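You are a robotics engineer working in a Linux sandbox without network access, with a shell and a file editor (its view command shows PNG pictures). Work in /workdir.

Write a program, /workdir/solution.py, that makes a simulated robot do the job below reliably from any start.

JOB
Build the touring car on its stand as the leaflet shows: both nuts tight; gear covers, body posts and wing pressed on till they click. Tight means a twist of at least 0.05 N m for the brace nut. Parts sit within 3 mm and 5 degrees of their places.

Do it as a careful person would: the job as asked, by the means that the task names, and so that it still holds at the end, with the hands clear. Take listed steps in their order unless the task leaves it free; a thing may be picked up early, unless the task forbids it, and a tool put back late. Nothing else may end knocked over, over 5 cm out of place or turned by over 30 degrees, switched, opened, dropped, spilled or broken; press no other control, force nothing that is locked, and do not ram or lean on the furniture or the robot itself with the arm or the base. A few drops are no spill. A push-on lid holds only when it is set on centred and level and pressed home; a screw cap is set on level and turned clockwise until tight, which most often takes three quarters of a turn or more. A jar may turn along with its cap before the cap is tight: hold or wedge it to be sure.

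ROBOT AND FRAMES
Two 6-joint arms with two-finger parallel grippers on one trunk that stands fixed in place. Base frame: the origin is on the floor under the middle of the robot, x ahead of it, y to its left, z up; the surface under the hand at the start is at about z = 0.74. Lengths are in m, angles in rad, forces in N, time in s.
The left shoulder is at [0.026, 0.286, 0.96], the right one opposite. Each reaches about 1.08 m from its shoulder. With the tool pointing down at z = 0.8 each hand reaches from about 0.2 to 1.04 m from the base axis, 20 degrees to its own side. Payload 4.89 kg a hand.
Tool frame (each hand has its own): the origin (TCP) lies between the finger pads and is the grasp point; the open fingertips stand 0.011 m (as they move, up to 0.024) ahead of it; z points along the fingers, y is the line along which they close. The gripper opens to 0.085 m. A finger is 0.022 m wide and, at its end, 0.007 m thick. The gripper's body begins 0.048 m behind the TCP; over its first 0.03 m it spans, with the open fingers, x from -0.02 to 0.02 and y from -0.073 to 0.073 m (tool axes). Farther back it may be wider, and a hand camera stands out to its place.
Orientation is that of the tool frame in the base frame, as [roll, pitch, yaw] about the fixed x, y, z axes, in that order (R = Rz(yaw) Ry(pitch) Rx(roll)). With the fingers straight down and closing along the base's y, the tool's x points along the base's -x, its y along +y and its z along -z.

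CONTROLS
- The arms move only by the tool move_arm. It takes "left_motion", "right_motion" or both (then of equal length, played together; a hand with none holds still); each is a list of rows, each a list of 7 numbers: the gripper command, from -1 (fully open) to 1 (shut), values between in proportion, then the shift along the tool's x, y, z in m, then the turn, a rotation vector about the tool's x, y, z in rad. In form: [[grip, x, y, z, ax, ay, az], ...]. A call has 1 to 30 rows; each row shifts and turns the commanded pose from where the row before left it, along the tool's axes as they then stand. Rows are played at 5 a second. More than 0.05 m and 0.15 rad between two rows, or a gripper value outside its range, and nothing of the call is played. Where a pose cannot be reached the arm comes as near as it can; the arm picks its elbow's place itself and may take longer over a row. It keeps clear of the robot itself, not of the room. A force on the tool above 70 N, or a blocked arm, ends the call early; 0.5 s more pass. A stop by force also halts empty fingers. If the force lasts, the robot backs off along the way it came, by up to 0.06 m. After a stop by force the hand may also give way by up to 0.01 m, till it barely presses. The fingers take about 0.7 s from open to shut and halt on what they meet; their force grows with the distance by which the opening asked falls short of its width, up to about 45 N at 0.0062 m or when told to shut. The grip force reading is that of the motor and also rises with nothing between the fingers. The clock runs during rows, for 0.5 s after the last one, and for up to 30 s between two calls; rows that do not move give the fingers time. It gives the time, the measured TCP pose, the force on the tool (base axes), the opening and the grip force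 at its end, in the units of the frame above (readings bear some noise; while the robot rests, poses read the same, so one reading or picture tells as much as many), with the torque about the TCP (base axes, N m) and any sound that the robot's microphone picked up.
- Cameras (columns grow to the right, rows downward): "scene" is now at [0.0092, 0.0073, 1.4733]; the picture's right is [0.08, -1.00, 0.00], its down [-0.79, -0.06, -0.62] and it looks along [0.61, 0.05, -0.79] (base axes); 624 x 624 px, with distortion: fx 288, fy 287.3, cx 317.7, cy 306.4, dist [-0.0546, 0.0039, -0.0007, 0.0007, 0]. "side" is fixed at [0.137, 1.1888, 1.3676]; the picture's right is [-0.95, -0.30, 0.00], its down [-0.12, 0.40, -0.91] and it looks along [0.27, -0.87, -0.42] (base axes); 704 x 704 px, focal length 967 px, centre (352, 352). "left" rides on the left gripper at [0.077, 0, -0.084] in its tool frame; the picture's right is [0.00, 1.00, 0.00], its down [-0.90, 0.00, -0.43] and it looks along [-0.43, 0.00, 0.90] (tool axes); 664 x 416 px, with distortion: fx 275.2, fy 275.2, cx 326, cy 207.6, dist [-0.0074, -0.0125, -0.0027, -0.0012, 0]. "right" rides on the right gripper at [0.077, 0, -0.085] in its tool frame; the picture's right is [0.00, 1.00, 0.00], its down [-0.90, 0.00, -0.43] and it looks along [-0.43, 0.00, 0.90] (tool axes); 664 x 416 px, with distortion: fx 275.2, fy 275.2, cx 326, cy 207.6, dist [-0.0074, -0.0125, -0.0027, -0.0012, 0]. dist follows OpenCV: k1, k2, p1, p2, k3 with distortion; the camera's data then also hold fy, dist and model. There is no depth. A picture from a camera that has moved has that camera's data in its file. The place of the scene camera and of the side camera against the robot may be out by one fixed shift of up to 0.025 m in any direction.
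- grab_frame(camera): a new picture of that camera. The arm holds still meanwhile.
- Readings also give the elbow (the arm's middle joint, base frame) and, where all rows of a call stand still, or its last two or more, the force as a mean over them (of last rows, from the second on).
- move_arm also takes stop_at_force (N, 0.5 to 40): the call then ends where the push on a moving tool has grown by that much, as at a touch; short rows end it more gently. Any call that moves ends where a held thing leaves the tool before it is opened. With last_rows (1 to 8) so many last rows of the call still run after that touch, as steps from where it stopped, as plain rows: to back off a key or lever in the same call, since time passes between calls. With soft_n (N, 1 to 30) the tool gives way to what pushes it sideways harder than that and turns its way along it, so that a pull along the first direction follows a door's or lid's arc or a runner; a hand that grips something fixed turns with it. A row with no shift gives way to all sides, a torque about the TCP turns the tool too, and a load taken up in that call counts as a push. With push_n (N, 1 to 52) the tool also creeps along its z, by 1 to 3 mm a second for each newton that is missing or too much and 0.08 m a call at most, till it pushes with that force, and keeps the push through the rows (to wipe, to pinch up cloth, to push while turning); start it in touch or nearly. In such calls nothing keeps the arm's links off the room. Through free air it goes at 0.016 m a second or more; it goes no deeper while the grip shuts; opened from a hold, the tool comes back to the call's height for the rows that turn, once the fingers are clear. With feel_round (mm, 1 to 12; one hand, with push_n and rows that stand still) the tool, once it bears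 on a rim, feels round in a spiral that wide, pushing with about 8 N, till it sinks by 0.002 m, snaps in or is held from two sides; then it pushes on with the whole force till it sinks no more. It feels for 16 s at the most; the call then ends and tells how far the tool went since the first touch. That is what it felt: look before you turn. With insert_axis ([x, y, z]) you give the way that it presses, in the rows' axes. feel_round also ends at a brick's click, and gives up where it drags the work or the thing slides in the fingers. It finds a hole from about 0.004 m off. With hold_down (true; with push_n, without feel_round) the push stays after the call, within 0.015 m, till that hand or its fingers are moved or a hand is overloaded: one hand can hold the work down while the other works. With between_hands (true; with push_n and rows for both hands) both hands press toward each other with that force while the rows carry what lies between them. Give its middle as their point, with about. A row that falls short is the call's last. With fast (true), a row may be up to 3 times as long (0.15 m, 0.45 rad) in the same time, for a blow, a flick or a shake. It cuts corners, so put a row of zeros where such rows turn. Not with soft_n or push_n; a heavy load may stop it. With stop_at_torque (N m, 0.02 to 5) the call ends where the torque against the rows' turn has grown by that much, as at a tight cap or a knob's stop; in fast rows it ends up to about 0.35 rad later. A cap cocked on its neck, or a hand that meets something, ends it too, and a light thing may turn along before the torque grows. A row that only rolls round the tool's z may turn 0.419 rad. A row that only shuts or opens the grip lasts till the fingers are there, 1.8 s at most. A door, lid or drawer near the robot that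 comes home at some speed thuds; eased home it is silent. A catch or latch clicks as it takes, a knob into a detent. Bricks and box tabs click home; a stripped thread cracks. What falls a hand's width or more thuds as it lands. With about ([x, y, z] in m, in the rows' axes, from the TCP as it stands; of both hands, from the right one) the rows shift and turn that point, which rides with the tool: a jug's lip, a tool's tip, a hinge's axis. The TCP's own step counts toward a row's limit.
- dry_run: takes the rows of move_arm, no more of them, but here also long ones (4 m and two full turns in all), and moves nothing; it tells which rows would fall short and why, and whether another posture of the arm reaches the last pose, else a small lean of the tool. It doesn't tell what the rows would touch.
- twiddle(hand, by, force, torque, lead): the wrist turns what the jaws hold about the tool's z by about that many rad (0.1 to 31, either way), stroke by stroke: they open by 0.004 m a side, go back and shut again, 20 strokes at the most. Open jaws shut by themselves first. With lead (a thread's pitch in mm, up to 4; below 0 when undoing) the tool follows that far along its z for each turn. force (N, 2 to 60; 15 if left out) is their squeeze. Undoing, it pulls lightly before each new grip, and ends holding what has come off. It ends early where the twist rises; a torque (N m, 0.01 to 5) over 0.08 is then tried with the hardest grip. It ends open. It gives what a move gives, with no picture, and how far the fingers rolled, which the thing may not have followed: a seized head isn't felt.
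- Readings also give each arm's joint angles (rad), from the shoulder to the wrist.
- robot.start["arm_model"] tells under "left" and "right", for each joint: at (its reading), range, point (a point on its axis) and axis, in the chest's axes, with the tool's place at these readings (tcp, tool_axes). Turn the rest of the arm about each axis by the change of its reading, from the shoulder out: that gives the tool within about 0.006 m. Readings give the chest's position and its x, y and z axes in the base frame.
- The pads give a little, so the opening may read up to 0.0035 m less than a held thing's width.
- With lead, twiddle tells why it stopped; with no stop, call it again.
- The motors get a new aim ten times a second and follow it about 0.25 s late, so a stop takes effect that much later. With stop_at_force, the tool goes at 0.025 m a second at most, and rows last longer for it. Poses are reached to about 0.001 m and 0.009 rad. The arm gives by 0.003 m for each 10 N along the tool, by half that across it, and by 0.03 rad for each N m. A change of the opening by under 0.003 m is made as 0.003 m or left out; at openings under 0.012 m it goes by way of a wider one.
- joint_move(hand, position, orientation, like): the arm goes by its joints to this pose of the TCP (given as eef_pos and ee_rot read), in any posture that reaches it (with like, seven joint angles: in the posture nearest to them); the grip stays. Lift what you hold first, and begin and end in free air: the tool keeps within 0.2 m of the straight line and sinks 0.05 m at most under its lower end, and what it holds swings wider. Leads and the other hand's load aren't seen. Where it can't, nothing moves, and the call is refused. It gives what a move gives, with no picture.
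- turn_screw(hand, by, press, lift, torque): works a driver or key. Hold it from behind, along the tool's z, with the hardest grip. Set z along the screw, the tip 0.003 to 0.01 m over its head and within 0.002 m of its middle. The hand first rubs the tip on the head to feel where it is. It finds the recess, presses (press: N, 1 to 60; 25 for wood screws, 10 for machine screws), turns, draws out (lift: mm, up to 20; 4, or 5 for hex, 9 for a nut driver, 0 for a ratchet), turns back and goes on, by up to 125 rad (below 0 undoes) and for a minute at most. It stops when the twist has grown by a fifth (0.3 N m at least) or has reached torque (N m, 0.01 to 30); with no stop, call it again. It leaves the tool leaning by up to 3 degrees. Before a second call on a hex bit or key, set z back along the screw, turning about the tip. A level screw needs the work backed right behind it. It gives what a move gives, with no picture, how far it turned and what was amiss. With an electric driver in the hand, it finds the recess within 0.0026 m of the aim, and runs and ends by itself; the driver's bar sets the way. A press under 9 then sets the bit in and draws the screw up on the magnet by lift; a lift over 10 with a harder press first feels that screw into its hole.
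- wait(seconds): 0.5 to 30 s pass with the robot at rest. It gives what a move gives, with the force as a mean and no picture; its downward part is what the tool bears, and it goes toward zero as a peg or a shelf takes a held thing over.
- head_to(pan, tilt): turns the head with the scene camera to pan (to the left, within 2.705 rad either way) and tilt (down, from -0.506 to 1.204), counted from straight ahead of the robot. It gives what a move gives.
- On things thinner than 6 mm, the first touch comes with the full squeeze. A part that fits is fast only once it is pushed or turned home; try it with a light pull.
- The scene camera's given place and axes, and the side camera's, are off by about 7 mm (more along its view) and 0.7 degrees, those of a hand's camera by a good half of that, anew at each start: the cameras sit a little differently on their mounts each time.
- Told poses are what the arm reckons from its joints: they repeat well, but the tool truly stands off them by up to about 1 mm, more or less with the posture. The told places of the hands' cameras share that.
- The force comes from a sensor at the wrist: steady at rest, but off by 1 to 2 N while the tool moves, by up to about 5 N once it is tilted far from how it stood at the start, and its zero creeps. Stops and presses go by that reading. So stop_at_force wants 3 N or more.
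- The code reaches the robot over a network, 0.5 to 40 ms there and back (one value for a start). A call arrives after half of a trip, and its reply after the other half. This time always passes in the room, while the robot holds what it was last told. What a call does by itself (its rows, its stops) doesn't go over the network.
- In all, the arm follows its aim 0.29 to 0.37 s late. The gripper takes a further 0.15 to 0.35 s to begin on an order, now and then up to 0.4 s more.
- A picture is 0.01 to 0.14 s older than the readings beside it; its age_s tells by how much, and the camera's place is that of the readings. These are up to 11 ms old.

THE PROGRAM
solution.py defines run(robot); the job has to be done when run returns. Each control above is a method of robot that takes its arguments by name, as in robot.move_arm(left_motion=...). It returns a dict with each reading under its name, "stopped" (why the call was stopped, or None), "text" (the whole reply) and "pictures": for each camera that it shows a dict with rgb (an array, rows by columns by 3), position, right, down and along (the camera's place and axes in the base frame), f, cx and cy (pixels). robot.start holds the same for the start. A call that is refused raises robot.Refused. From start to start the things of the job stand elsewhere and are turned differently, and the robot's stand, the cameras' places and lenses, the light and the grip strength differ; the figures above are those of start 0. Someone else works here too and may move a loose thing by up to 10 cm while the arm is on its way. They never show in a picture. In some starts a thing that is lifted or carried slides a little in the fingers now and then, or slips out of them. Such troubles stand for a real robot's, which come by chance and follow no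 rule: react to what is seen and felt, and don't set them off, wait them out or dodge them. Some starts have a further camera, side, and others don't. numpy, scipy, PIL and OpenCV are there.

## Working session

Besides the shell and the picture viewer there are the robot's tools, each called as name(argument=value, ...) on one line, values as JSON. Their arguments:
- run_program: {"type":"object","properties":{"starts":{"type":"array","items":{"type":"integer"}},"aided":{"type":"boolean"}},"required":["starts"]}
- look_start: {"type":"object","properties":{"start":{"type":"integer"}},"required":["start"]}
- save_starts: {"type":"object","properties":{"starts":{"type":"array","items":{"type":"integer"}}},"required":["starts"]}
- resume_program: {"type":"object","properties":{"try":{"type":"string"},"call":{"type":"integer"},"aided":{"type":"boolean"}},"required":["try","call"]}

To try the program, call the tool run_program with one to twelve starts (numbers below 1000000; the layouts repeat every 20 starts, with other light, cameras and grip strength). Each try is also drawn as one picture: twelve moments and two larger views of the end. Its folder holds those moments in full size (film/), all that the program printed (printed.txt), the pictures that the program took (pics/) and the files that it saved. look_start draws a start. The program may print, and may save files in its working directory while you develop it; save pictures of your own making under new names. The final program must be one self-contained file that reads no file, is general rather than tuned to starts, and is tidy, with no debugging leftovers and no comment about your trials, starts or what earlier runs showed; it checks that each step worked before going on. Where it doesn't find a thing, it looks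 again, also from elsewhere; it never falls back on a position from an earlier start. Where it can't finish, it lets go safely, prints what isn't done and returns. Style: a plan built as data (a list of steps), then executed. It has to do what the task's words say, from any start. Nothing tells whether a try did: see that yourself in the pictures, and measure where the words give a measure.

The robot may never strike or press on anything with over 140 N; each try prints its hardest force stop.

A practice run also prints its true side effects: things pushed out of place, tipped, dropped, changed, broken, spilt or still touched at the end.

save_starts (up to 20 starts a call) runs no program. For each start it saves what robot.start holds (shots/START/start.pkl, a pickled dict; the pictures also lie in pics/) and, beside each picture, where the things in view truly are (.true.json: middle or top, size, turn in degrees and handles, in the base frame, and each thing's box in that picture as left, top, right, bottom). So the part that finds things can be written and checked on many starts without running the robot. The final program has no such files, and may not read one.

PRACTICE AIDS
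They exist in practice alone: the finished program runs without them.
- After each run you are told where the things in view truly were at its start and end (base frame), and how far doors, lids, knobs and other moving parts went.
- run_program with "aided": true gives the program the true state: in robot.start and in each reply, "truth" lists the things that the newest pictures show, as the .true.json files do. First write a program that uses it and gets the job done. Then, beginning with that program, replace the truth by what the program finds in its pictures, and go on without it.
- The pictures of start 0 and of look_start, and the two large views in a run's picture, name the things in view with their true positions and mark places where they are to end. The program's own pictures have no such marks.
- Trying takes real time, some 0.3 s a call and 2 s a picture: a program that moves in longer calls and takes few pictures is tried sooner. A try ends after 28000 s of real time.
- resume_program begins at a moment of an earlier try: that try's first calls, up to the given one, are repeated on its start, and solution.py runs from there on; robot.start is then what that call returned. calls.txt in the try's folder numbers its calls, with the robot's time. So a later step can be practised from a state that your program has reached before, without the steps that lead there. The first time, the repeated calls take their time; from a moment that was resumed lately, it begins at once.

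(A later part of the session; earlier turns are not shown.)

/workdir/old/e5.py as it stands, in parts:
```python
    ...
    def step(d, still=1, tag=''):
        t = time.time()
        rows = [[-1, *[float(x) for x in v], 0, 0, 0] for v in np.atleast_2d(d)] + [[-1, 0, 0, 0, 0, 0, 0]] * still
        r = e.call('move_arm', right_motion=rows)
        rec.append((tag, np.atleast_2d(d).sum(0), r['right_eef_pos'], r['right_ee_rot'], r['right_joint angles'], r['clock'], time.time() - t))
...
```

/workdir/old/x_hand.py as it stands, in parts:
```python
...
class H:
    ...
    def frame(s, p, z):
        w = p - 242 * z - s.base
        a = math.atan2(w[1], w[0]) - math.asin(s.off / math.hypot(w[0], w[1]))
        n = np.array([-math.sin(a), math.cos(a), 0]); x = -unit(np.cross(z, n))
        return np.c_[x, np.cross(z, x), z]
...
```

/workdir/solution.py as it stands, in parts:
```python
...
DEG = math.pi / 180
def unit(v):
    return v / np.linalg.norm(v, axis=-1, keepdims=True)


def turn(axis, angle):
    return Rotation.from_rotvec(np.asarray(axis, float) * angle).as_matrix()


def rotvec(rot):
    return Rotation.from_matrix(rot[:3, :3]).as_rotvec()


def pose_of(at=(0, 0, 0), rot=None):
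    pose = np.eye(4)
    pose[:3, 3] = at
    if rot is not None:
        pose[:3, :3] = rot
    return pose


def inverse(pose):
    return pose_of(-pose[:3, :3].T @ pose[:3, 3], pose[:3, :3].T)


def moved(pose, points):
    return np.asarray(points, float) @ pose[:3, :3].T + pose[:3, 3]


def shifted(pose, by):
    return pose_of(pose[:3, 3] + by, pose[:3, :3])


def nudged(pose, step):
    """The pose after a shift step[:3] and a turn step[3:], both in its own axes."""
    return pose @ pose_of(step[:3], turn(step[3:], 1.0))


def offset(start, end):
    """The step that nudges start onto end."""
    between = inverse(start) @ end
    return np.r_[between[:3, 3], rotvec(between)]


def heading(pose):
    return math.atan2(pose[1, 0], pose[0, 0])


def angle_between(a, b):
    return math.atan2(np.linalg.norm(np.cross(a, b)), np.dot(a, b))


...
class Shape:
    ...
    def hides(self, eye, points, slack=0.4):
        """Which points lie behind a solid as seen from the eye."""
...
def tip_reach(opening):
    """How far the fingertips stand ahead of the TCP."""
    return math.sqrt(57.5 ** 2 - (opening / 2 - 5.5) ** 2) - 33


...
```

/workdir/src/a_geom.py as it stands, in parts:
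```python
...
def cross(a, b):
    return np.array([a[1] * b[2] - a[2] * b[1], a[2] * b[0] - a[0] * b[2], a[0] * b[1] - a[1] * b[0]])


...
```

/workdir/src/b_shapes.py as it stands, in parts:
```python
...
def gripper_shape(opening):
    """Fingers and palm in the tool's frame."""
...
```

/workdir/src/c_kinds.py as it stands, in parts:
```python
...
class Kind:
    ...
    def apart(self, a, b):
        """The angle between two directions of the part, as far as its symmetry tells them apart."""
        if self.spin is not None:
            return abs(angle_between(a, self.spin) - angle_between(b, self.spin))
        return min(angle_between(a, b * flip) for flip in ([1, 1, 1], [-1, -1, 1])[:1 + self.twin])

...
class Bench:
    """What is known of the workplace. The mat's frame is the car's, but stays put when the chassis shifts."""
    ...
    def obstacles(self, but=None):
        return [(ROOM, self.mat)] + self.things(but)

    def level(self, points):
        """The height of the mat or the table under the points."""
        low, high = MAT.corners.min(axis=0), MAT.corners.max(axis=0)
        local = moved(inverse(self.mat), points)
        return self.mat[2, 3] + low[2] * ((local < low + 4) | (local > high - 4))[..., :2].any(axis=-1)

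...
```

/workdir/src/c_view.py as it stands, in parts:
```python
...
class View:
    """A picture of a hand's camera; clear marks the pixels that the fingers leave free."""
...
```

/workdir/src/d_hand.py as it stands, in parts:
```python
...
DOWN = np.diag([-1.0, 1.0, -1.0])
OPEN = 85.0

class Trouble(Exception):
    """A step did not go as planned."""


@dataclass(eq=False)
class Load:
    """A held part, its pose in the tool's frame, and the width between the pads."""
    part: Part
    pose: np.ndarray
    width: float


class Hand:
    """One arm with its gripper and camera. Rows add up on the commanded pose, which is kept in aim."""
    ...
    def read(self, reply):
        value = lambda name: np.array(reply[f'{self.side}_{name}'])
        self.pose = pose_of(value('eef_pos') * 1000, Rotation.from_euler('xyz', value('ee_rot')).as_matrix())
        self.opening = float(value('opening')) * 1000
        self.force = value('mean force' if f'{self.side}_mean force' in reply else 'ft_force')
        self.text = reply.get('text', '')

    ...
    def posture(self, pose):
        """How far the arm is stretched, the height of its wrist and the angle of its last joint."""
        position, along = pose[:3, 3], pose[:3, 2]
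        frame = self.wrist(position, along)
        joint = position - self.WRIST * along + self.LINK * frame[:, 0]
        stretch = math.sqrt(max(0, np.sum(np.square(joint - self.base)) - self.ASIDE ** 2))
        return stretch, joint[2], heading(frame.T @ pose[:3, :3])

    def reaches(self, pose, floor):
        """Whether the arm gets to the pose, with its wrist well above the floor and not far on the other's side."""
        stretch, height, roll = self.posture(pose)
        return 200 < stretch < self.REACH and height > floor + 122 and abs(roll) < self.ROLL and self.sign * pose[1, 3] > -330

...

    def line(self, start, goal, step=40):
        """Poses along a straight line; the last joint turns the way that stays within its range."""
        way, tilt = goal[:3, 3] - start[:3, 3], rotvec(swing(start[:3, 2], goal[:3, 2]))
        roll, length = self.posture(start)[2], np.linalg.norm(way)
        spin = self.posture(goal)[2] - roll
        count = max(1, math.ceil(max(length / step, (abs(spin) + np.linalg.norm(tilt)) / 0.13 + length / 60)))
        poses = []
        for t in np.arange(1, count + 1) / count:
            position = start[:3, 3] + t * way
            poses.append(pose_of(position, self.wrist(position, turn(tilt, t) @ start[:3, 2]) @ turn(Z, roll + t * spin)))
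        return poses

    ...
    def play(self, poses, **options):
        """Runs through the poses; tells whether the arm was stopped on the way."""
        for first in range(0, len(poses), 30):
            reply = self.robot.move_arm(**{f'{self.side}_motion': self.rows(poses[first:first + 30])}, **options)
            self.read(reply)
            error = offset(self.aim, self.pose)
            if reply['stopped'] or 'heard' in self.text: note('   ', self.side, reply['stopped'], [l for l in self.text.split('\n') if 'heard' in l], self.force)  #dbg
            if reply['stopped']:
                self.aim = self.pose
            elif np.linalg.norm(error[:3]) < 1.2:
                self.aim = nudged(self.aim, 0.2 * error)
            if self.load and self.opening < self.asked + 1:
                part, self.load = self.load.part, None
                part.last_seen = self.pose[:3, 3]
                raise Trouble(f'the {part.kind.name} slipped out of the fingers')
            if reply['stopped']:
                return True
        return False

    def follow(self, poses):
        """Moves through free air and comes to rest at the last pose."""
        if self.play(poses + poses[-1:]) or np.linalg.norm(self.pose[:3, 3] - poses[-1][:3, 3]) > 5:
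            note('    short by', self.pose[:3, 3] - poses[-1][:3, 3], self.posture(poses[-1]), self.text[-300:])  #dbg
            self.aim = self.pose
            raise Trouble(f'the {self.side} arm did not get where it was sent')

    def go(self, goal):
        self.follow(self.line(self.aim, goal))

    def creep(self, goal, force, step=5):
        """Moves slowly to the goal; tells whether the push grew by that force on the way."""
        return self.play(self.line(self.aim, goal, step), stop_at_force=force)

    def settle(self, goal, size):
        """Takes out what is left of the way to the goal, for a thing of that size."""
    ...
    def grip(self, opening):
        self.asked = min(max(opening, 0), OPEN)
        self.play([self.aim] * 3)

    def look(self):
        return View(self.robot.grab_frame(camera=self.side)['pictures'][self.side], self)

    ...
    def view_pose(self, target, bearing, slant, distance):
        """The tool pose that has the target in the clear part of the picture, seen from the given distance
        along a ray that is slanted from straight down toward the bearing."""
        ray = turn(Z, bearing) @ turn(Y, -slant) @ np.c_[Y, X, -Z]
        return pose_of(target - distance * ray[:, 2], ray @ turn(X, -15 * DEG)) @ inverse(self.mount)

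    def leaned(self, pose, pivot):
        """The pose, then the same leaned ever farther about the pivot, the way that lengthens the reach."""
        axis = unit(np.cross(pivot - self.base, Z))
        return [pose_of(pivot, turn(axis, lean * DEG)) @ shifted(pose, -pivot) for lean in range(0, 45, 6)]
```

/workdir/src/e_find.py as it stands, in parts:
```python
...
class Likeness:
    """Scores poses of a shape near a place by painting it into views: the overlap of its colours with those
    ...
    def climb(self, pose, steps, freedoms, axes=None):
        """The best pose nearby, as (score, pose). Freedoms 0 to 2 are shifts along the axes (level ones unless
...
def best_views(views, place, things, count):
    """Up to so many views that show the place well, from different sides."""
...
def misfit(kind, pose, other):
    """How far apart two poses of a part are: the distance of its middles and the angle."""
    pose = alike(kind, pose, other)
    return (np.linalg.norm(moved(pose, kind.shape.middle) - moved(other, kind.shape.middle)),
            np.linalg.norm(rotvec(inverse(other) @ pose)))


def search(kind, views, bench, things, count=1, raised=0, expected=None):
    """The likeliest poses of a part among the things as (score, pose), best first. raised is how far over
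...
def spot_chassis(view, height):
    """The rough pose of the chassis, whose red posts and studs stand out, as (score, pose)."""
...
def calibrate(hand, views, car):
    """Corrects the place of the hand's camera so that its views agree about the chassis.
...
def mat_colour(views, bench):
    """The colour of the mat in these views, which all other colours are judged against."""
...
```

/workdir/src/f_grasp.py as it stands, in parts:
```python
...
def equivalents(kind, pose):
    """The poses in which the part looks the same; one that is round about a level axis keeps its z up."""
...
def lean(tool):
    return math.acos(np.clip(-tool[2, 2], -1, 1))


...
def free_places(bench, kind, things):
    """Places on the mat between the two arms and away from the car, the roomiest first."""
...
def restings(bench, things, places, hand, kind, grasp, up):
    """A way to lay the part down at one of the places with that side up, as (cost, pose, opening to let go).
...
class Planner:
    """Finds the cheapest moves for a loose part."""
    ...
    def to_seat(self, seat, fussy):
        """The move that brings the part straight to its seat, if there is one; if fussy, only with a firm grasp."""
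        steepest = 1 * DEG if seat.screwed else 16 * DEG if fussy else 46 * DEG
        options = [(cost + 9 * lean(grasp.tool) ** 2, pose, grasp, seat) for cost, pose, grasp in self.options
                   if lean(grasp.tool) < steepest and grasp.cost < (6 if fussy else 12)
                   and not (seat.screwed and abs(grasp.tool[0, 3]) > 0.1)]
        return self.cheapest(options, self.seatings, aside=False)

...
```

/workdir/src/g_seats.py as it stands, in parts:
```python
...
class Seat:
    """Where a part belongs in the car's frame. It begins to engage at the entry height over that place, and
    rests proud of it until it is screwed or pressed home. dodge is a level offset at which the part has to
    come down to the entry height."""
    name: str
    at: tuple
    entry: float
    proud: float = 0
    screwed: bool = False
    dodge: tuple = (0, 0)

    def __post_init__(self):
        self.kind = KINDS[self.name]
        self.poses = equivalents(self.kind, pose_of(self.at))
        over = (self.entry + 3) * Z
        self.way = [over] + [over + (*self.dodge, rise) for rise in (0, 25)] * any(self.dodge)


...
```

```bash
cd /workdir; mv src/x_collect.py old/
cat > src/g_scout.py <<'E'
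# ---------------------------------------------------------------------------
# Getting about the bench and looking at it
# ---------------------------------------------------------------------------

MAT_HEIGHT = 748
LOOKOUTS = [(730, 0, 0), (680, 100, -25), (680, -100, 25), (800, 0, 20), (600, 0, -20)]  # x, y, bearing
CALIBRATION_VIEWS = [(0, -10, 40), (0, 40, 40), (-90, 38, 0), (-90, -5, 0), (90, -5, 0), (90, 38, 0)]  # bearing, slant, y
SURVEY_SPOTS = [(30, 110), (-90, 110), (-210, 110), (-210, 320), (-90, 320), (30, 320)]  # from the chassis


def lowest(things):
    return min(moved(pose, shape.corners)[:, 2].min() for shape, pose in things)


def highest(things):
    return max(moved(pose, shape.corners)[:, 2].max() for shape, pose in things)


class Scout:
    """Moves the hands over the bench, one at a time, and keeps track of what lies there."""

    def __init__(self, robot):
        self.hands = [Hand(robot, side) for side in ('left', 'right')]
        self.bench = None

    def clearance(self, hand, poses, limit):
        things = self.bench.obstacles()
        return min(gap(shape, at, things, limit) for pose in poses for shape, at in hand.body(pose))

    def overhead(self, hand, pose):
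        """The pose, drawn back by the freest way till hand and load are higher than everything on the mat."""
        rise = highest(self.bench.things()) + 12 - lowest(hand.body(pose))
        if rise < 2:
            return pose
        ways = [Z] if lean(pose) < 5 * DEG else [Z, (Z + pose[:3, 2] / pose[2, 2]) / 2, pose[:3, 2] / pose[2, 2]]
        if len(ways) > 1:
            rises = np.arange(6, rise, 12).tolist() + [rise]
            ways.sort(key=lambda way: -self.clearance(hand, [shifted(pose, up * way) for up in rises], 3))
        return shifted(pose, rise * ways[0])

    def rise(self, hand):
        if (top := self.overhead(hand, hand.aim)) is not hand.aim:
            hand.follow(hand.line(hand.aim, top), tolerance=30)

    def cross_over(self, hand, goal):
        """Moves a raised hand to the goal, by a detour toward the robot if the room is in the way."""
        for back, up in sorted(itertools.product((0, 70, 140, 210), (0, 25, 50)), key=sum):
            turns = [hand.drawn_in(shifted(end, (-back, 0, up))) for end in (hand.aim, goal)]
            stops = [hand.aim, *turns, goal] if back + up else [hand.aim, goal]
            poses = [pose for a, b in itertools.pairwise(stops) for pose in hand.line(a, b)]
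            if self.clearance(hand, poses[1:-1] or poses, 6) > min(5, self.clearance(hand, [hand.aim, goal], 6) - 0.5):
                return hand.follow(poses, tolerance=5)
        raise Trouble(f'the {hand.side} hand has no free way')

    def park(self, hand):
        if np.linalg.norm(hand.aim[:3, 3] - hand.home[:3, 3]) > 20:
            self.rise(hand)
            self.cross_over(hand, hand.home)

    def travel(self, hand, goal, opening=None, alone=True):
        """Brings the hand up, across and down to the goal; if alone, the other hand gets out of the way first."""
        for other in self.hands if alone else ():
            if other is not hand:
                self.park(other)
        self.rise(hand)
        if opening is not None and abs(opening - hand.asked) > 1:
            hand.grip(opening)
        top = self.overhead(hand, goal)
        self.cross_over(hand, hand.drawn_in(top))
        if np.linalg.norm(hand.aim[:3, 3] - goal[:3, 3]) > 1 and hand.creep(goal, 8, still=1):
            raise Trouble(f'the {hand.side} hand met something on its way down')

    def outlook(self, hand, target, bearing, slant, distance):
        """A pose for a view of the target that the arm reaches with room to spare, or None."""
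        for pose in hand.leaned(hand.view_pose(target, bearing * DEG, slant * DEG, distance), target):
            if hand.reaches(pose, self.bench.mat[2, 3]):
                body = (gripper_shape(round(OPEN)), WRIST_SHAPE)
                return pose if all(gap(shape, pose, self.bench.obstacles(), 16) > 15 for shape in body) else None
        return None

    def look_from(self, hand, poses):
        views = []
        for pose in poses:
            if pose is not None:
                self.travel(hand, pose, OPEN)
                views.append(hand.look())
        return views

    def measure_up(self, hand):
        """Calibrates the hand's camera on the chassis; tells whether the chassis truly is there."""
        centre = self.bench.car[:3, 3]
        views = self.look_from(hand, [self.outlook(hand, centre + (0, hand.sign * y, 25), bearing, slant, 200)
                                      for bearing, slant, y in CALIBRATION_VIEWS])
        if len(views) < 3:
            return False
        car, disagreement = calibrate(hand, views, self.bench.car)
        agreement = fit(CHASSIS, car, views, (1, 1, 1, 0.01, 0.01, 0.01))[1].mean()
        note('calibrated', hand.side, car[:3, 3], offset(hand.told_mount, hand.mount)[:3], disagreement, agreement)  #dbg
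        keep('cal', views, [(CHASSIS, car)])  #dbg
        if disagreement > 2.5 or agreement < 0.3:
            return False
        self.bench = Bench(car)
        hand.calibrated, hand.mat_colour = True, mat_colour(views, self.bench)
        return True

    def find_chassis(self):
        left, right = self.hands
        right.go(right.home)
        for x, y, bearing in LOOKOUTS:
            pose = left.view_pose(np.array([x, y, MAT_HEIGHT]), bearing * DEG, 25 * DEG, 450)
            self.travel(left, pose) if self.bench else left.go(pose)
            score, car = spot_chassis(left.look(), MAT_HEIGHT)
            note('chassis', score, car is not None and car[:3, 3], car is not None and heading(car) / DEG)  #dbg
            if score > 0.33 and car[0, 1] > 0:
                self.bench = Bench(car)
                if all(self.measure_up(hand) for hand in self.hands):
                    return
        raise Trouble('the chassis is not to be found')

    def survey(self, bearing, slant):
        """Pictures of the whole bench."""
        views = []
        for hand in sorted(self.hands, key=lambda hand: hand.aim is hand.home or hand.sign * hand.aim[1, 3] > 550):
            targets = [self.bench.mat[:3, 3] + (x, hand.sign * y, 0) for x, y in SURVEY_SPOTS]
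            views += self.look_from(hand, [self.outlook(hand, target, hand.sign * bearing, slant, 265) for target in targets])
        return views

    def review(self, views, first=None, levels=(0,)):
        """Forgets loose parts that the views don't show where they were, and looks for all that are missing."""
        bench = self.bench
        for part in bench.parts:
            if part.pose is not None and not part.fitted:
                place, things = moved(part.pose, part.kind.shape.middle), bench.things(but=part)
                chosen = best_views(views, place, things, 2)
                if len(chosen) > 1 and Likeness(part.kind.shape, part.kind.key, chosen, things, place)(part.pose) < 0.2:
                    note('  forget', part.kind.name)  #dbg
                    part.pose, part.last_seen = None, place
        for raised, kind in itertools.product(levels, KINDS.values()):
            missing = sorted((p for p in bench.parts if p.kind is kind and p.pose is None), key=lambda p: p is not first)
            if missing and (not raised or first in missing):
                for part, (score, pose) in zip(missing, search(kind, views, bench, bench.things(), len(missing), raised)):
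                    note('  found', kind.name, score, where(bench, kind, pose), raised)  #dbg
                    if score > LIKELY:
                        part.pose = pose
        keep('review', views, bench.things())  #dbg

    def take_stock(self):
        """Finds the chassis, then the parts."""
        self.find_chassis()
        bench, views = self.bench, self.survey(0, 10)
        bench.mat = fit(FIXTURES, bench.mat, views, (2, 2, 0.5, 1e-4, 1e-4, 0.01), [(CHASSIS, bench.car)])[0]
        self.review(views)

    def hunt(self, part):
        """Finds a missing part: round the place where it was last, else anywhere on the bench."""
        if part.last_seen is not None:
            target = np.r_[part.last_seen[:2], self.bench.mat[2, 3]]
            hand = self.hands[int(target[1] < 0)]
            poses = [self.outlook(hand, target, *way, 270) for way in ((-70, 35), (0, 0), (70, 35), (0, 35))]
            self.review(self.look_from(hand, poses), part, (0, 24, 44, 62))
        for bearing, slant in ((0, 10), (60, 32), (-60, 32)):
            if part.pose is None:
                self.review(self.survey(bearing, slant), part, (0, 24, 44, 62))
        if part.pose is None:
            raise Lost(f'the {part.kind.name} is not to be found')

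    def close_views(self, shape, pose, things):
        """Two near pictures that show the shape well from different sides."""
        target, points = moved(pose, shape.middle), moved(pose, shape.points[::len(shape.points) // 40 + 1])
        long = pose[:3, np.argmax(shape.high - shape.low)]
        hand, options = self.hands[int(target[1] < 0)], []
        near = [(other, inverse(at)) for other, at in things
                if np.linalg.norm(moved(at, other.middle) - target) < other.radius + shape.radius + 100]
        for bearing, slant in itertools.product(range(-180, 180, 30), (-18, 10, 38)):
            if (tool := self.outlook(hand, target, bearing, slant, max(175, 1.5 * shape.radius))) is not None:
                eye = (tool @ hand.mount)[:3, 3]
                hidden = sum(other.hides(moved(to, eye), moved(to, points)) for other, to in near) > 0
                ray = unit(target - eye)
                worth = 1 - np.mean(hidden) - 0.25 * abs(long @ ray) * (shape.radius > 60)
                options.append((tool, worth, ray - 0.6 * long * (long @ ray), hand.posture(tool)[2]))
        now = hand.posture(hand.aim)[2]
        pair = max(itertools.permutations(options, 2), default=options, key=lambda two: (
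            two[0][1] * two[1][1] * min(np.linalg.norm(two[0][2] - two[1][2]), 0.7)
            + 0.02 * two[0][1] - 0.012 * (abs(two[0][3] - now) + abs(two[1][3] - two[0][3]) + abs(two[1][3]))))
        return self.look_from(hand, [option[0] for option in pair])

    def locate(self, part):
        """Measures the pose of a loose part from near by."""
        kind = part.kind
        for _ in range(4):
            if part.pose is None:
                self.hunt(part)
            things, expected = self.bench.things(but=part), part.pose
            views = self.close_views(kind.shape, expected, things)
            score, part.pose = search(kind, views, self.bench, things, expected=expected)[0] if views else (0, expected)
            note('  located', kind.name, score, where(self.bench, kind, part.pose), misfit(kind, part.pose, expected))  #dbg
            keep('locate ' + kind.name, views, [(kind.shape, part.pose), (kind.shape, expected)])  #dbg
            if score < LIKELY:
                part.pose, part.last_seen = None, expected[:3, 3]
            elif misfit(kind, part.pose, expected)[0] < 15:
                return
        raise Trouble(f'the {kind.name} is not to be made out')
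E
cat > src/h_build.py <<'E'
# ---------------------------------------------------------------------------
# Building
# ---------------------------------------------------------------------------

ATTEMPTS = 10
PECKS = [(0, 0), (-1, 0), (1, 0), (0, 0.9), (0, -0.9), (-2, 0), (2, 0), (-1, 0.9), (1, -0.9), (1, 0.9), (-1, -0.9),
         (-3, 0), (3, 0)]  # tried offsets, along and across the line of sight
NUT_TORQUE, NUT_TURNS = 0.1, (25, 62)  # N m; the least and the most that a nut turns till it is tight, in rad
PRESS_FORCE = 45


@dataclass(eq=False)
class Seat:
    """Where a part belongs in the car's frame. It begins to engage at the entry height over that place, and
    rests proud of it until it is screwed or pressed home. dodge is a level offset at which the part has to
    come down to the entry height."""
    name: str
    at: tuple
    entry: float
    proud: float = 0
    screwed: bool = False
    dodge: tuple = (0, 0)

    def __post_init__(self):
        self.kind = KINDS[self.name]
        self.poses = equivalents(self.kind, pose_of(self.at))
        over = (self.entry + 3) * Z
        self.way = [over] + [over + (*self.dodge, rise) for rise in (0, 25)] * any(self.dodge)

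    def __str__(self):
        return f'{"screw on" if self.screwed else "fit"} the {self.name} at {self.at}'


@dataclass(eq=False)
class Press:
    """Both hands push at once, so that the chassis doesn't tip, till so many parts have clicked home. Each spot
    is a place on the car's centre line (x, z) and the slope of the surface there."""
    name: str
    spots: tuple
    clicks: int

    def __str__(self):
        return f'press the {self.name} home'


class Builder(Scout):
    """Takes the parts and fits them to the car."""

    def refit_car(self, hand, view):
        """Follows the chassis, which lies loose on its stand."""
        bench = self.bench
        others = bench.things()[2:] + hand.body(hand.pose)[2:]
        car, agreement = fit(CHASSIS, bench.car, [view], (3, 3, 1, 0.005, 0.005, 0.02), others, reaches=(7, 5, 3, 2, 1.5, 1.5))
        note('    car', offset(bench.car, car)[:3], offset(bench.car, car)[3:] / DEG, agreement.mean(), len(agreement))  #dbg
        if agreement.sum() > 40:
            bench.car = car

    def refit_load(self, hand, view):
        """Measures how the part sits between the fingers, where it can slide and turn but not shift sideways."""
        load, tool = hand.load, hand.pose
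        kind, pose = load.part.kind, tool @ load.pose
        likeness = Likeness(kind.shape, kind.key, [view], [], moved(pose, kind.shape.middle), grain=0.7)
        starts = [pose, likeness.climb(pose, (3, 1.5), (0, 2, 4), tool[:3, :3])[1]]
        fits = [fit(kind.shape, start, [view], (0.5, 0.1, 0.2, 0.001, 0.02, 0.001), axes=tool[:3, :3]) for start in starts]
        best, agreement = max(fits, key=lambda pair: pair[1].sum() * (1.15 if pair is fits[0] else 1))
        note('    load', [(slid(kind, tool, pose, p), w.sum(), w.mean(), likeness(p)) for p, w in fits])  #dbg
        keep('load ' + kind.name, [view], [(kind.shape, best), (kind.shape, pose), (CHASSIS, self.bench.car)])  #dbg
        load.pose = inverse(tool) @ best

    def take(self, part, move):
        """Grasps the part after a last look, and lifts it."""
        hand, kind, grasp = move.hand, part.kind, move.grasp
        back, things = np.r_[-APPROACH * Z, 0, 0, 0], self.bench.things(but=part)
        self.travel(hand, nudged(move.pose @ grasp.tool, back), move.opening)
        view = hand.look()
        pose, agreement = fit(kind.shape, move.pose, [view], (2, 2, 0.01, 1e-4, 1e-4, 0.05), things, reaches=(6, 4, 3, 2, 1.5))
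        likeness = Likeness(kind.shape, kind.key, [view], things, moved(pose, kind.shape.middle))(pose)
        note('    before grasp', moved(pose, kind.shape.middle) - moved(move.pose, kind.shape.middle), misfit(kind, pose, move.pose)[1] / DEG, agreement.mean(), likeness)  #dbg
        keep('grasp ' + kind.name, [view], [(kind.shape, pose), (kind.shape, move.pose)])  #dbg
        if likeness < 0.2 or agreement.mean() < 0.15 or misfit(kind, pose, move.pose)[0] > 3:
            raise Trouble(f'the {kind.name} is no longer where it was')
        tool = pose @ grasp.tool
        hand.settle(nudged(tool, back), kind.shape.radius)
        stopped = hand.creep(nudged(hand.aim, offset(hand.pose, tool)), 5, step=3, still=1)
        if stopped and np.linalg.norm(hand.pose[:3, 3] - tool[:3, 3]) > 2.5:
            raise Trouble(f'the fingers met something at the {kind.name}')
        hand.settle(tool, kind.shape.radius)
        error = offset(hand.pose, tool)
        hand.grip(grasp.width - 8)
        note('    gripped', hand.opening, 'of', grasp.width, 'off', error[:3], error[3:] / DEG, hand.force)  #dbg
        if not hand.asked + 1.5 < hand.opening < grasp.width + 2:
            hand.grip(move.opening)
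            raise Trouble(f'the fingers did not close well on the {kind.name}')
        hand.load = Load(part, nudged(np.eye(4), error * [1, 0, 1, 0, 1, 0]) @ inverse(grasp.tool), grasp)
        part.pose, part.last_seen = None, pose[:3, 3]
        for way in [move.pull] * bool(move.pull.any()) + [12 * Z]:
            hand.creep(shifted(hand.aim, way), 12, step=4)
        self.rise(hand)
        self.refit_load(hand, hand.look())

    def let_go(self, hand, opening):
        """Opens the fingers and draws them back; gives the pose in which the part was left."""
        pose, hand.load = hand.pose @ hand.load.pose, None
        hand.grip(opening)
        hand.creep(nudged(hand.aim, np.r_[-APPROACH * Z, 0, 0, 0]), 8, still=1)
        return pose

    def lay_down(self, hand, target, opening):
        part = hand.load.part
        self.travel(hand, shifted(target, 15 * Z) @ inverse(hand.load.pose))
        self.refit_load(hand, hand.look())
        tool = target @ inverse(hand.load.pose)
        hand.settle(shifted(tool, 6 * Z), part.kind.shape.radius)
        if hand.creep(shifted(hand.aim, -7.5 * Z), 3, step=1):
            hand.follow([shifted(hand.aim, 0.7 * Z)])
        pose = self.let_go(hand, opening)
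        note('    laid', where(self.bench, part.kind, pose))  #dbg
        part.pose = shifted(pose, (self.bench.level(pose[:3, 3]) - lowest([(part.kind.shape, pose)])) * Z)

    def insert(self, hand, seat, target):
        """Lowers the held part into its seat, trying small offsets where it meets the rim."""
        bench, load = self.bench, hand.load
        tool = lambda way: bench.car @ shifted(target, way) @ inverse(load.pose)
        self.travel(hand, tool(seat.way[-1] + 2 * Z))
        for way in seat.way[-2::-1]:
            hand.creep(tool(way), 5, step=3)
        for number, (along, across) in enumerate(PECKS):
            if number % 5 == 0:
                view = hand.look()
                self.refit_car(hand, view)
                self.refit_load(hand, view)
            sideways = bench.car[:3, :3].T @ hand.aim[:3, 1] * [1, 1, 0]
            aside = across * unit(sideways) + along * cross(unit(sideways), Z)
            hand.settle(tool(seat.way[0] + aside), seat.kind.shape.radius)
            top = hand.aim
            hand.creep(shifted(top, bench.car[:3, 2] * (seat.proud - seat.entry - 5.5)), 3, step=1)
            height = (inverse(bench.car) @ hand.pose @ load.pose)[2, 3] - seat.at[2]
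            note('    peck', (along, across), 'height', height, 'off', (inverse(bench.car) @ hand.pose @ load.pose)[:2, 3] - seat.at[:2], hand.force)  #dbg
            if height < seat.proud + min(1.8, 0.5 * (seat.entry - seat.proud)):
                return
            hand.creep(top, 10, step=3, still=1)
        raise Trouble(f'the {seat.name} does not go into its seat')

    def screw(self, hand):
        """Turns the nut down its stud till it is tight; the fingers end open."""
        hand.load, turned = None, 0
        while turned < NUT_TURNS[1]:
            rolled, tight = hand.twiddle(min(31, NUT_TURNS[1] + 1 - turned), NUT_TORQUE)
            turned += max(rolled, 0 if tight else 10)
            note('    twiddle', rolled, tight, hand.text[-200:])  #dbg
            if tight:
                return turned > NUT_TURNS[0]
        return False

    def check_seat(self, hand, part, seat, target):
        """Looks whether the part has stayed in its seat; if not, it counts as loose again."""
        kind, bench, view = part.kind, self.bench, hand.look()
        part.pose, part.fitted = shifted(target, seat.proud * (not seat.screwed) * Z), True
        self.refit_car(hand, view)
        seated, things = bench.car @ part.pose, bench.things(but=part)
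        pose, agreement = fit(kind.shape, seated, [view], (1, 1, 0.3, 0.01, 0.01, 0.03), things, reaches=(6, 4, 3, 2, 1.5))
        likeness = Likeness(kind.shape, kind.key, [view], things, moved(pose, kind.shape.middle))(pose)
        distance, angle = misfit(kind, pose, seated)
        note('    seated', moved(inverse(bench.car) @ pose, kind.shape.middle) - moved(part.pose, kind.shape.middle), angle / DEG, agreement.mean(), likeness)  #dbg
        keep('seat ' + kind.name, [view], [(kind.shape, pose), (kind.shape, seated), (CHASSIS, bench.car)])  #dbg
        if likeness < 0.2 or distance > 2.8 or angle > 5 * DEG:
            part.pose, part.fitted = pose, False
            raise Trouble(f'the {kind.name} is not in its seat')
        part.pose = target

    def recover(self, hand):
        """Frees the hand after a failure: what it holds goes onto a free place."""
        if hand.load:
            load, bench = hand.load, self.bench
            kind, things = load.part.kind, bench.obstacles()
            hand.creep(shifted(hand.aim, 20 * Z), 10, step=3)
            places, top = free_places(bench, kind, things), (hand.pose @ load.pose)[2, :3]
            for up in sorted(kind.ups, key=lambda up: kind.apart(up, top)):
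                for _, target, opening in restings(bench, things, places, hand, kind, load.grasp, up):
                    return self.lay_down(hand, target, opening)
            raise Lost(f'there is no place to lay the {kind.name} down')
        self.rise(hand)

    def in_the_way(self, seat):
        """The loose parts that lie where the seated part is to be."""
        seated, chassis = [(seat.kind.shape, self.bench.car @ seat.poses[0])], [(CHASSIS, self.bench.car)]
        return [part for part in self.bench.parts if part.pose is not None and not part.fitted and part.kind is not seat.kind
                and gap(part.kind.shape, part.pose, seated, 20) < gap(part.kind.shape, part.pose, chassis, 23) - 3]

    def attempt(self, seat, fussy):
        """Makes one move toward filling the seat; tells whether it is filled."""
        bench = self.bench
        place = moved(bench.car, seat.at)
        loose = sorted((part for part in bench.parts if part.kind is seat.kind and not part.fitted),
                       key=lambda part: math.inf if part.pose is None else np.linalg.norm(part.pose[:3, 3] - place))
        part = (self.in_the_way(seat) + loose)[0]
        self.locate(part)
        planner = Planner(bench, self.hands, part)
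        move = part.kind is seat.kind and planner.to_seat(seat, fussy) or planner.aside()
        if not move and part.kind is seat.kind and fussy:
            move = planner.to_seat(seat, False)
        if not move:
            raise Trouble(f'the fingers can not get at the {part.kind.name}')
        note('  move', describe(move))  #dbg
        self.take(part, move)
        if move.aside:
            self.lay_down(move.hand, move.target, move.release)
            return False
        self.insert(move.hand, seat, move.target)
        if seat.screwed:
            tight = self.screw(move.hand)
            move.hand.creep(shifted(move.hand.aim, APPROACH * Z), 8, still=1)
        else:
            self.let_go(move.hand, move.release)
        self.check_seat(move.hand, part, seat, move.target)
        if seat.screwed and not tight:
            raise Lost('the nut does not get tight')
        return True

    def put(self, seat):
        """Brings a part to the seat, and tries again after a failure."""
        failed = False
        for number in range(ATTEMPTS):
            try:
                for hand in self.hands if failed else ():
                    self.recover(hand)
                failed = False
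                if self.attempt(seat, fussy=number < 4):
                    return
            except Lost:
                raise
            except Trouble as trouble:
                print(f'Trying again: {trouble}')
                failed = True
        raise Trouble(f'the {seat.name} could not be fitted')

    def push_together(self, aims):
        rows = {f'{hand.side}_motion': hand.rows(hand.line(hand.aim, aim, math.inf) + [aim] * 2)
                for hand, aim in zip(self.hands, aims)}
        reply = self.hands[0].robot.move_arm(**rows)
        for hand in self.hands:
            hand.read(reply)
        return reply

    def press(self, step):
        bench, tools = self.bench, {}
        for hand, (x, z, slope) in zip(self.hands, sorted(step.spots, key=lambda spot: -spot[0] * bench.car[1, 0])):
            facing = DOWN @ turn(Z, math.pi * (x > 0))
            tools[hand] = bench.car @ pose_of((x, 0, z), turn(Y, -slope * DEG) @ facing) @ pose_of(-tip_reach(0) * Z)
        for number, hand in enumerate(sorted(self.hands, key=lambda hand: hand.sign * hand.aim[1, 3])):
            self.travel(hand, shifted(tools[hand], 8 * Z), 0, alone=number == 0)
        idle = [hand.force for hand in self.hands]
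        for hand in self.hands:
            touched = hand.creep(shifted(hand.aim, -12 * Z), 3, step=1)
            note('    touch', hand.side, touched, hand.pose[:3, 3] - tools[hand][:3, 3], hand.force)  #dbg
        rest, clicks = [hand.aim for hand in self.hands], 0
        for _ in range(14):
            pushes = [hand.force - zero for hand, zero in zip(self.hands, idle)]
            if clicks >= step.clicks or min(push[2] for push in pushes) > PRESS_FORCE:
                break
            reply = self.push_together([shifted(hand.aim, push * [0.15, 0.15, 0] - 2.5 * Z) for hand, push in zip(self.hands, pushes)])
            clicks += reply['text'].count('snap')
            note('    press', [(hand.pose[:3, 3] - tools[hand][:3, 3], hand.force) for hand in self.hands], heard(reply))  #dbg
        self.push_together(rest)
        self.push_together([shifted(aim, 25 * Z) for aim in rest])
        for hand in self.hands:
            keep('pressed', [hand.look()], bench.things())  #dbg
            self.park(hand)

    def leave(self):
        """Lays down what is still held and takes the hands clear."""
        for hand in self.hands if self.bench else ():
            self.recover(hand)
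            self.park(hand)
E
cat > src/z_plan.py <<'E'
# ---------------------------------------------------------------------------
# The leaflet
# ---------------------------------------------------------------------------

PLAN = [
    Seat('battery', (14, -35, 22), entry=6),
    Seat('brace', (14, -35, 41), entry=12),
    Seat('nut', (-32, -35, 45), entry=8, proud=6.3, screwed=True),
    Seat('nut', (60, -35, 45), entry=8, proud=6.3, screwed=True),
    Seat('control', (-16.5, 33, 22), entry=6),
    Seat('servo', (-55.3, 33, 22), entry=6),
    Seat('receiver', (-56, -35, 22), entry=6),
    Seat('motor', (30, 27.1, 41.6), entry=14),
    Seat('axle', (-100, 0, 41.6), entry=18),
    Seat('axle', (100, 0, 41.6), entry=18),
    Seat('shaft', (0, 0, 41.5), entry=15),
    Seat('cover', (-100, 0, 46.75), entry=5, proud=2),
    Seat('cover', (100, 0, 46.75), entry=5, proud=2),
    Press('covers', ((-100, 59.25, 0), (100, 59.25, 0)), clicks=2),
    Seat('deck', (0, 0, 61.5), entry=13.5),
    Seat('post', (-131, 0, 64.5), entry=10.5, proud=2),
    Seat('post', (131, 0, 64.5), entry=10.5, proud=2),
    Press('posts', ((-131, 96.5, 0), (131, 96.5, 0)), clicks=2),
    Seat('wing', (152, 0, 51), entry=11, proud=2),
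    Press('wing', ((-95, 64.5, 0), (155, 80.7, 10)), clicks=1),
    Seat('bumper', (-151.5, 0, 22), entry=18, dodge=(-6, 0)),
]


def run(robot):
    builder, to_do = Builder(robot), list(PLAN)
    watch(robot, builder)  #dbg
    try:
        builder.take_stock()
        while to_do:
            note(to_do[0])  #dbg
            (builder.put if isinstance(to_do[0], Seat) else builder.press)(to_do[0])
            to_do.pop(0)
        print('The car is built.')
    except (Trouble, robot.Refused) as trouble:
        print(f'Stopped: {trouble}. Not done: {"; ".join(map(str, to_do))}.')
    finally:  #dbg
        store()  #dbg
    try:
        builder.leave()
    except (Trouble, robot.Refused) as trouble:
        print(f'The hands could not be taken clear: {trouble}.')
    last_look(builder)  #dbg
E
cat > src/x_debug.py <<'E'
import pickle, time, copy
STATE = dict(clock=0, calls=0, log=[], file=None, builder=None)
def fmt(v):
    if isinstance(v, (float, np.floating)): return f'{v:.2f}' if abs(v) < 10 else f'{v:.1f}'
    if isinstance(v, np.ndarray): return '[' + ' '.join(f'{x:.1f}' for x in v.ravel()) + ']'
    if isinstance(v, (list, tuple)): return '(' + ' '.join(fmt(x) for x in v) + ')'
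    return str(v)
def note(*a):
    if STATE['file']: print(f"{STATE['calls']:4d} {STATE['clock']:5.0f}", *map(fmt, a), file=STATE['file'], flush=True)
def heard(reply): return [l for l in reply['text'].split('\n') if 'heard' in l or 'stopped' in l]
def where(bench, kind, pose):
    p = inverse(bench.mat) @ pose
    return moved(p, kind.shape.middle), round(angle_between(p[:3, 2], Z) / DEG), round(heading(p) / DEG)
def slid(kind, tool, a, b):
    a, b = inverse(tool) @ a, inverse(tool) @ b
    return moved(b, kind.shape.middle) - moved(a, kind.shape.middle), rotvec(b @ inverse(a))[1] / DEG
def describe(m):
    g = m.grasp.tool; tip = g[:3, 3] + g[:3, 2] * tip_reach(m.grasp.width)
    return (f"{m.hand.side} {'aside' if m.aside else 'seat'} c{m.grasp.cost:.1f} w{m.grasp.width:.0f}+{m.opening - m.grasp.width:.0f}/{m.release - m.grasp.width:.0f}"
            f" tip{fmt(tip)} lean {lean(m.pose @ g) / DEG:.0f}/{lean(m.target @ g) / DEG:.0f} pull {np.linalg.norm(m.pull):.0f}")
def shape_name(shape):
    return 'CHASSIS' if shape is CHASSIS else 'FIXTURES' if shape is FIXTURES else [n for n, s in SHAPES.items() if s is shape][0]
def keep(tag, views, items):
    b = STATE['builder']
    if b is None: return
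    STATE['log'].append(dict(tag=tag, call=STATE['calls'], views=[v.info for v in views], items=[(shape_name(s), p) for s, p in items],
        car=b.bench.car, mat=b.bench.mat, parts=[(p.kind.name, p.pose, p.fitted) for p in b.bench.parts],
        hands={h.side: dict(mount=h.mount, told_mount=h.told_mount, mat_colour=h.mat_colour, pose=h.pose, asked=h.asked) for h in b.hands}))
def store():
    pickle.dump(dict(log=STATE['log'], start={k: v for k, v in STATE['start'].items()}), open('log.pkl', 'wb'))
    note('cpu', time.process_time(), 'real', time.time() - STATE['t0'])
def watch(robot, builder):
    STATE.update(file=open('notes.txt', 'w'), builder=builder, start=robot.start, t0=time.time())
    class Spy:
        start, Refused = robot.start, robot.Refused
        def __getattr__(self, name):
            def call(**k):
                r = getattr(robot, name)(**k); STATE['calls'] += 1; STATE['clock'] = r.get('clock', STATE['clock']); return r
            return call
    for h in builder.hands: h.robot = Spy()
    old = View.__init__
    def init(self, picture, hand):
        old(self, picture, hand)
        self.info = dict(call=STATE['calls'], side=hand.side, opening=hand.opening, picture={k: v for k, v in picture.items() if k != 'rgb'})
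    View.__init__ = init
    import builtins
    def tee(*a, **k):
        builtins.print(*a, **k)
        if 'file' not in k: note('!!', *a)
    globals()['print'] = tee
def last_look(builder):
    store()
E
cat > tools/build.py <<'E'
import sys,re
final=len(sys.argv)>1
names=['a_geom','b_shapes','c_kinds','d_hand','c_view','e_find','f_grasp','g_scout','h_build']+([] if final else ['x_debug'])+['z_plan']
text='\n\n\n'.join(open(f'/workdir/src/{n}.py').read().strip('\n') for n in names)+'\n'
if final: text=''.join(l for l in text.splitlines(True) if '#dbg' not in l)
open('/workdir/solution.py','w').write(text)
compile(text,'solution.py','exec'); print(len(text.splitlines()),'lines')
E
git -C /workdir status >/dev/null 2>&1; mv src/g_seats.py old/g_seats.py
python - <<'E'
import re
p='/workdir/src/d_hand.py'; s=open(p).read()
s=s.replace('''class Trouble(Exception):
    """A step did not go as planned."""
''','''class Trouble(Exception):
    """A step did not go as planned."""


class Lost(Trouble):
    """Trying the step again would not help."""
''')
s=s.replace('''    """A held part, its pose in the tool's frame, and the width between the pads."""
    part: Part
    pose: np.ndarray
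    width: float
''','''    """A held part, its pose in the tool's frame, and the grasp that it was taken with."""
    part: Part
    pose: np.ndarray
    grasp: 'Grasp'
''')
s=s.replace('''    def line(self, start''','''    def drawn_in(self, pose):
        """The pose, brought toward the shoulder as far as is needed to reach it."""
        while self.posture(pose)[0] > self.REACH + 5:
            pose = shifted(pose, 5 * unit(self.base - pose[:3, 3]) * [1, 1, 0])
        return pose

    def line(self, start''')
s=s.replace('''    def follow(self, poses):
        """Moves through free air and comes to rest at the last pose."""
        if self.play(poses + poses[-1:]) or np.linalg.norm(self.pose[:3, 3] - poses[-1][:3, 3]) > 5:''','''    def follow(self, poses, tolerance=5):
        """Moves through free air and comes to rest at the last pose."""
        if self.play(poses + poses[-1:]) or np.linalg.norm(self.pose[:3, 3] - poses[-1][:3, 3]) > tolerance:''')
s=s.replace('''    def creep(self, goal, force, step=5):
        """Moves slowly to the goal; tells whether the push grew by that force on the way."""
        return self.play(self.line(self.aim, goal, step), stop_at_force=force)
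''','''    def creep(self, goal, force, step=5, still=0):
        """Moves slowly to the goal and rests for so many rows; tells whether the push grew by that force on the way."""
        return self.play(self.line(self.aim, goal, step) + [goal] * still, stop_at_force=force)
''')
s=s.replace('''    def look(self):''','''    def twiddle(self, by, torque):
        """Screws the held nut down; gives how far the fingers rolled and whether the twist rose to the torque."""
        reply = self.robot.twiddle(hand=self.side, by=by, force=15, torque=torque, lead=1.0)
        self.read(reply)
        self.aim, self.asked = self.pose, self.opening
        return abs(reply['fingers rolled']), 'torque' in (reply['stopped'] or '')

    def look(self):''')
s=s.replace("if reply['stopped'] or 'heard' in self.text: note('   ', self.side, reply['stopped'], [l for l in self.text.split('\\n') if 'heard' in l], self.force)  #dbg","if (reply['stopped'] and options.get('stop_at_force') != 3) or 'heard' in self.text: note('   ', self.side, heard(reply), self.force)  #dbg")
open(p,'w').write(s)
E
python --version; python tools/build.py; cp old/g_seats.py tmp/g_seats.py
```

```text
Python 3.13.15
1903 lines
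```

run_program(starts=[4])

```text
start 4: the program ran to its end; ended at 2104 s after 1075 calls; force stops 0; side effects: none; picture: runs/013_start4/film.png
truly, at the start (base frame, m): drive battery middle [0.43, 0.264, 0.757], turned 96.0 degrees; battery brace middle [0.435, 0.157, 0.762], turned -90.0 degrees; receiver middle [0.59, -0.16, 0.756], turned 175.0 degrees; steering servo middle [0.547, -0.133, 0.764], turned -38.0 degrees; speed control middle [0.428, -0.037, 0.758], turned 6.0 degrees; drive motor middle [0.434, -0.141, 0.765], turned -90.0 degrees; wheel axle middle [0.632, 0.233, 0.778], turned -90.0 degrees; wheel axle middle [0.632, -0.251, 0.778], turned -90.0 degrees; drive shaft middle [0.434, -0.276, 0.769], turned -90.0 degrees; top deck middle [0.502, -0.008, 0.762], turned -90.0 degrees; foam bumper middle [0.499, 0.224, 0.756], turned 0.0 degrees; brace nut middle [0.504, 0.32, 0.754], turned 123.0 degrees; brace nut middle [0.511, -0.322, 0.754], turned 110.0 degrees; gear cover middle [0.682, 0.314, 0.755], turned -90.0 degrees; gear cover middle [0.689, -0.37, 0.755], turned -102.0 degrees; body post middle [0.588, 0.334, 0.754], turned -176.0 degrees
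truly, at the end (base frame, m): drive battery middle [0.598, -0.019, 0.779], turned -91.0 degrees; battery brace middle [0.596, -0.02, 0.795], turned 89.0 degrees; receiver middle [0.598, 0.05, 0.778], turned -91.0 degrees; steering servo middle [0.666, 0.053, 0.786], turned -89.0 degrees; speed control middle [0.665, 0.01, 0.78], turned 89.0 degrees; drive motor middle [0.658, -0.041, 0.79], turned -91.0 degrees; wheel axle middle [0.633, 0.093, 0.79], turned -91.0 degrees; wheel axle middle [0.632, -0.107, 0.79], turned -91.0 degrees; drive shaft middle [0.632, -0.007, 0.79], turned -91.0 degrees; top deck middle [0.633, -0.006, 0.817], turned 89.0 degrees; foam bumper middle [0.634, 0.148, 0.778], turned -90.0 degrees; brace nut middle [0.598, 0.026, 0.799], turned -87.0 degrees; brace nut middle [0.597, -0.066, 0.799], turned -104.0 degrees; gear cover middle [0.633, 0.094, 0.801], turned -91.0 degrees; gear cover middle [0.631, -0.106, 0.801], turned 89.0 degrees; body post middle [0.634, 0.125, 0.83], turned -57.0 degrees
Trying again: the deck does not go into its seat
Trying again: the post is no longer where it was
The car is built.
```

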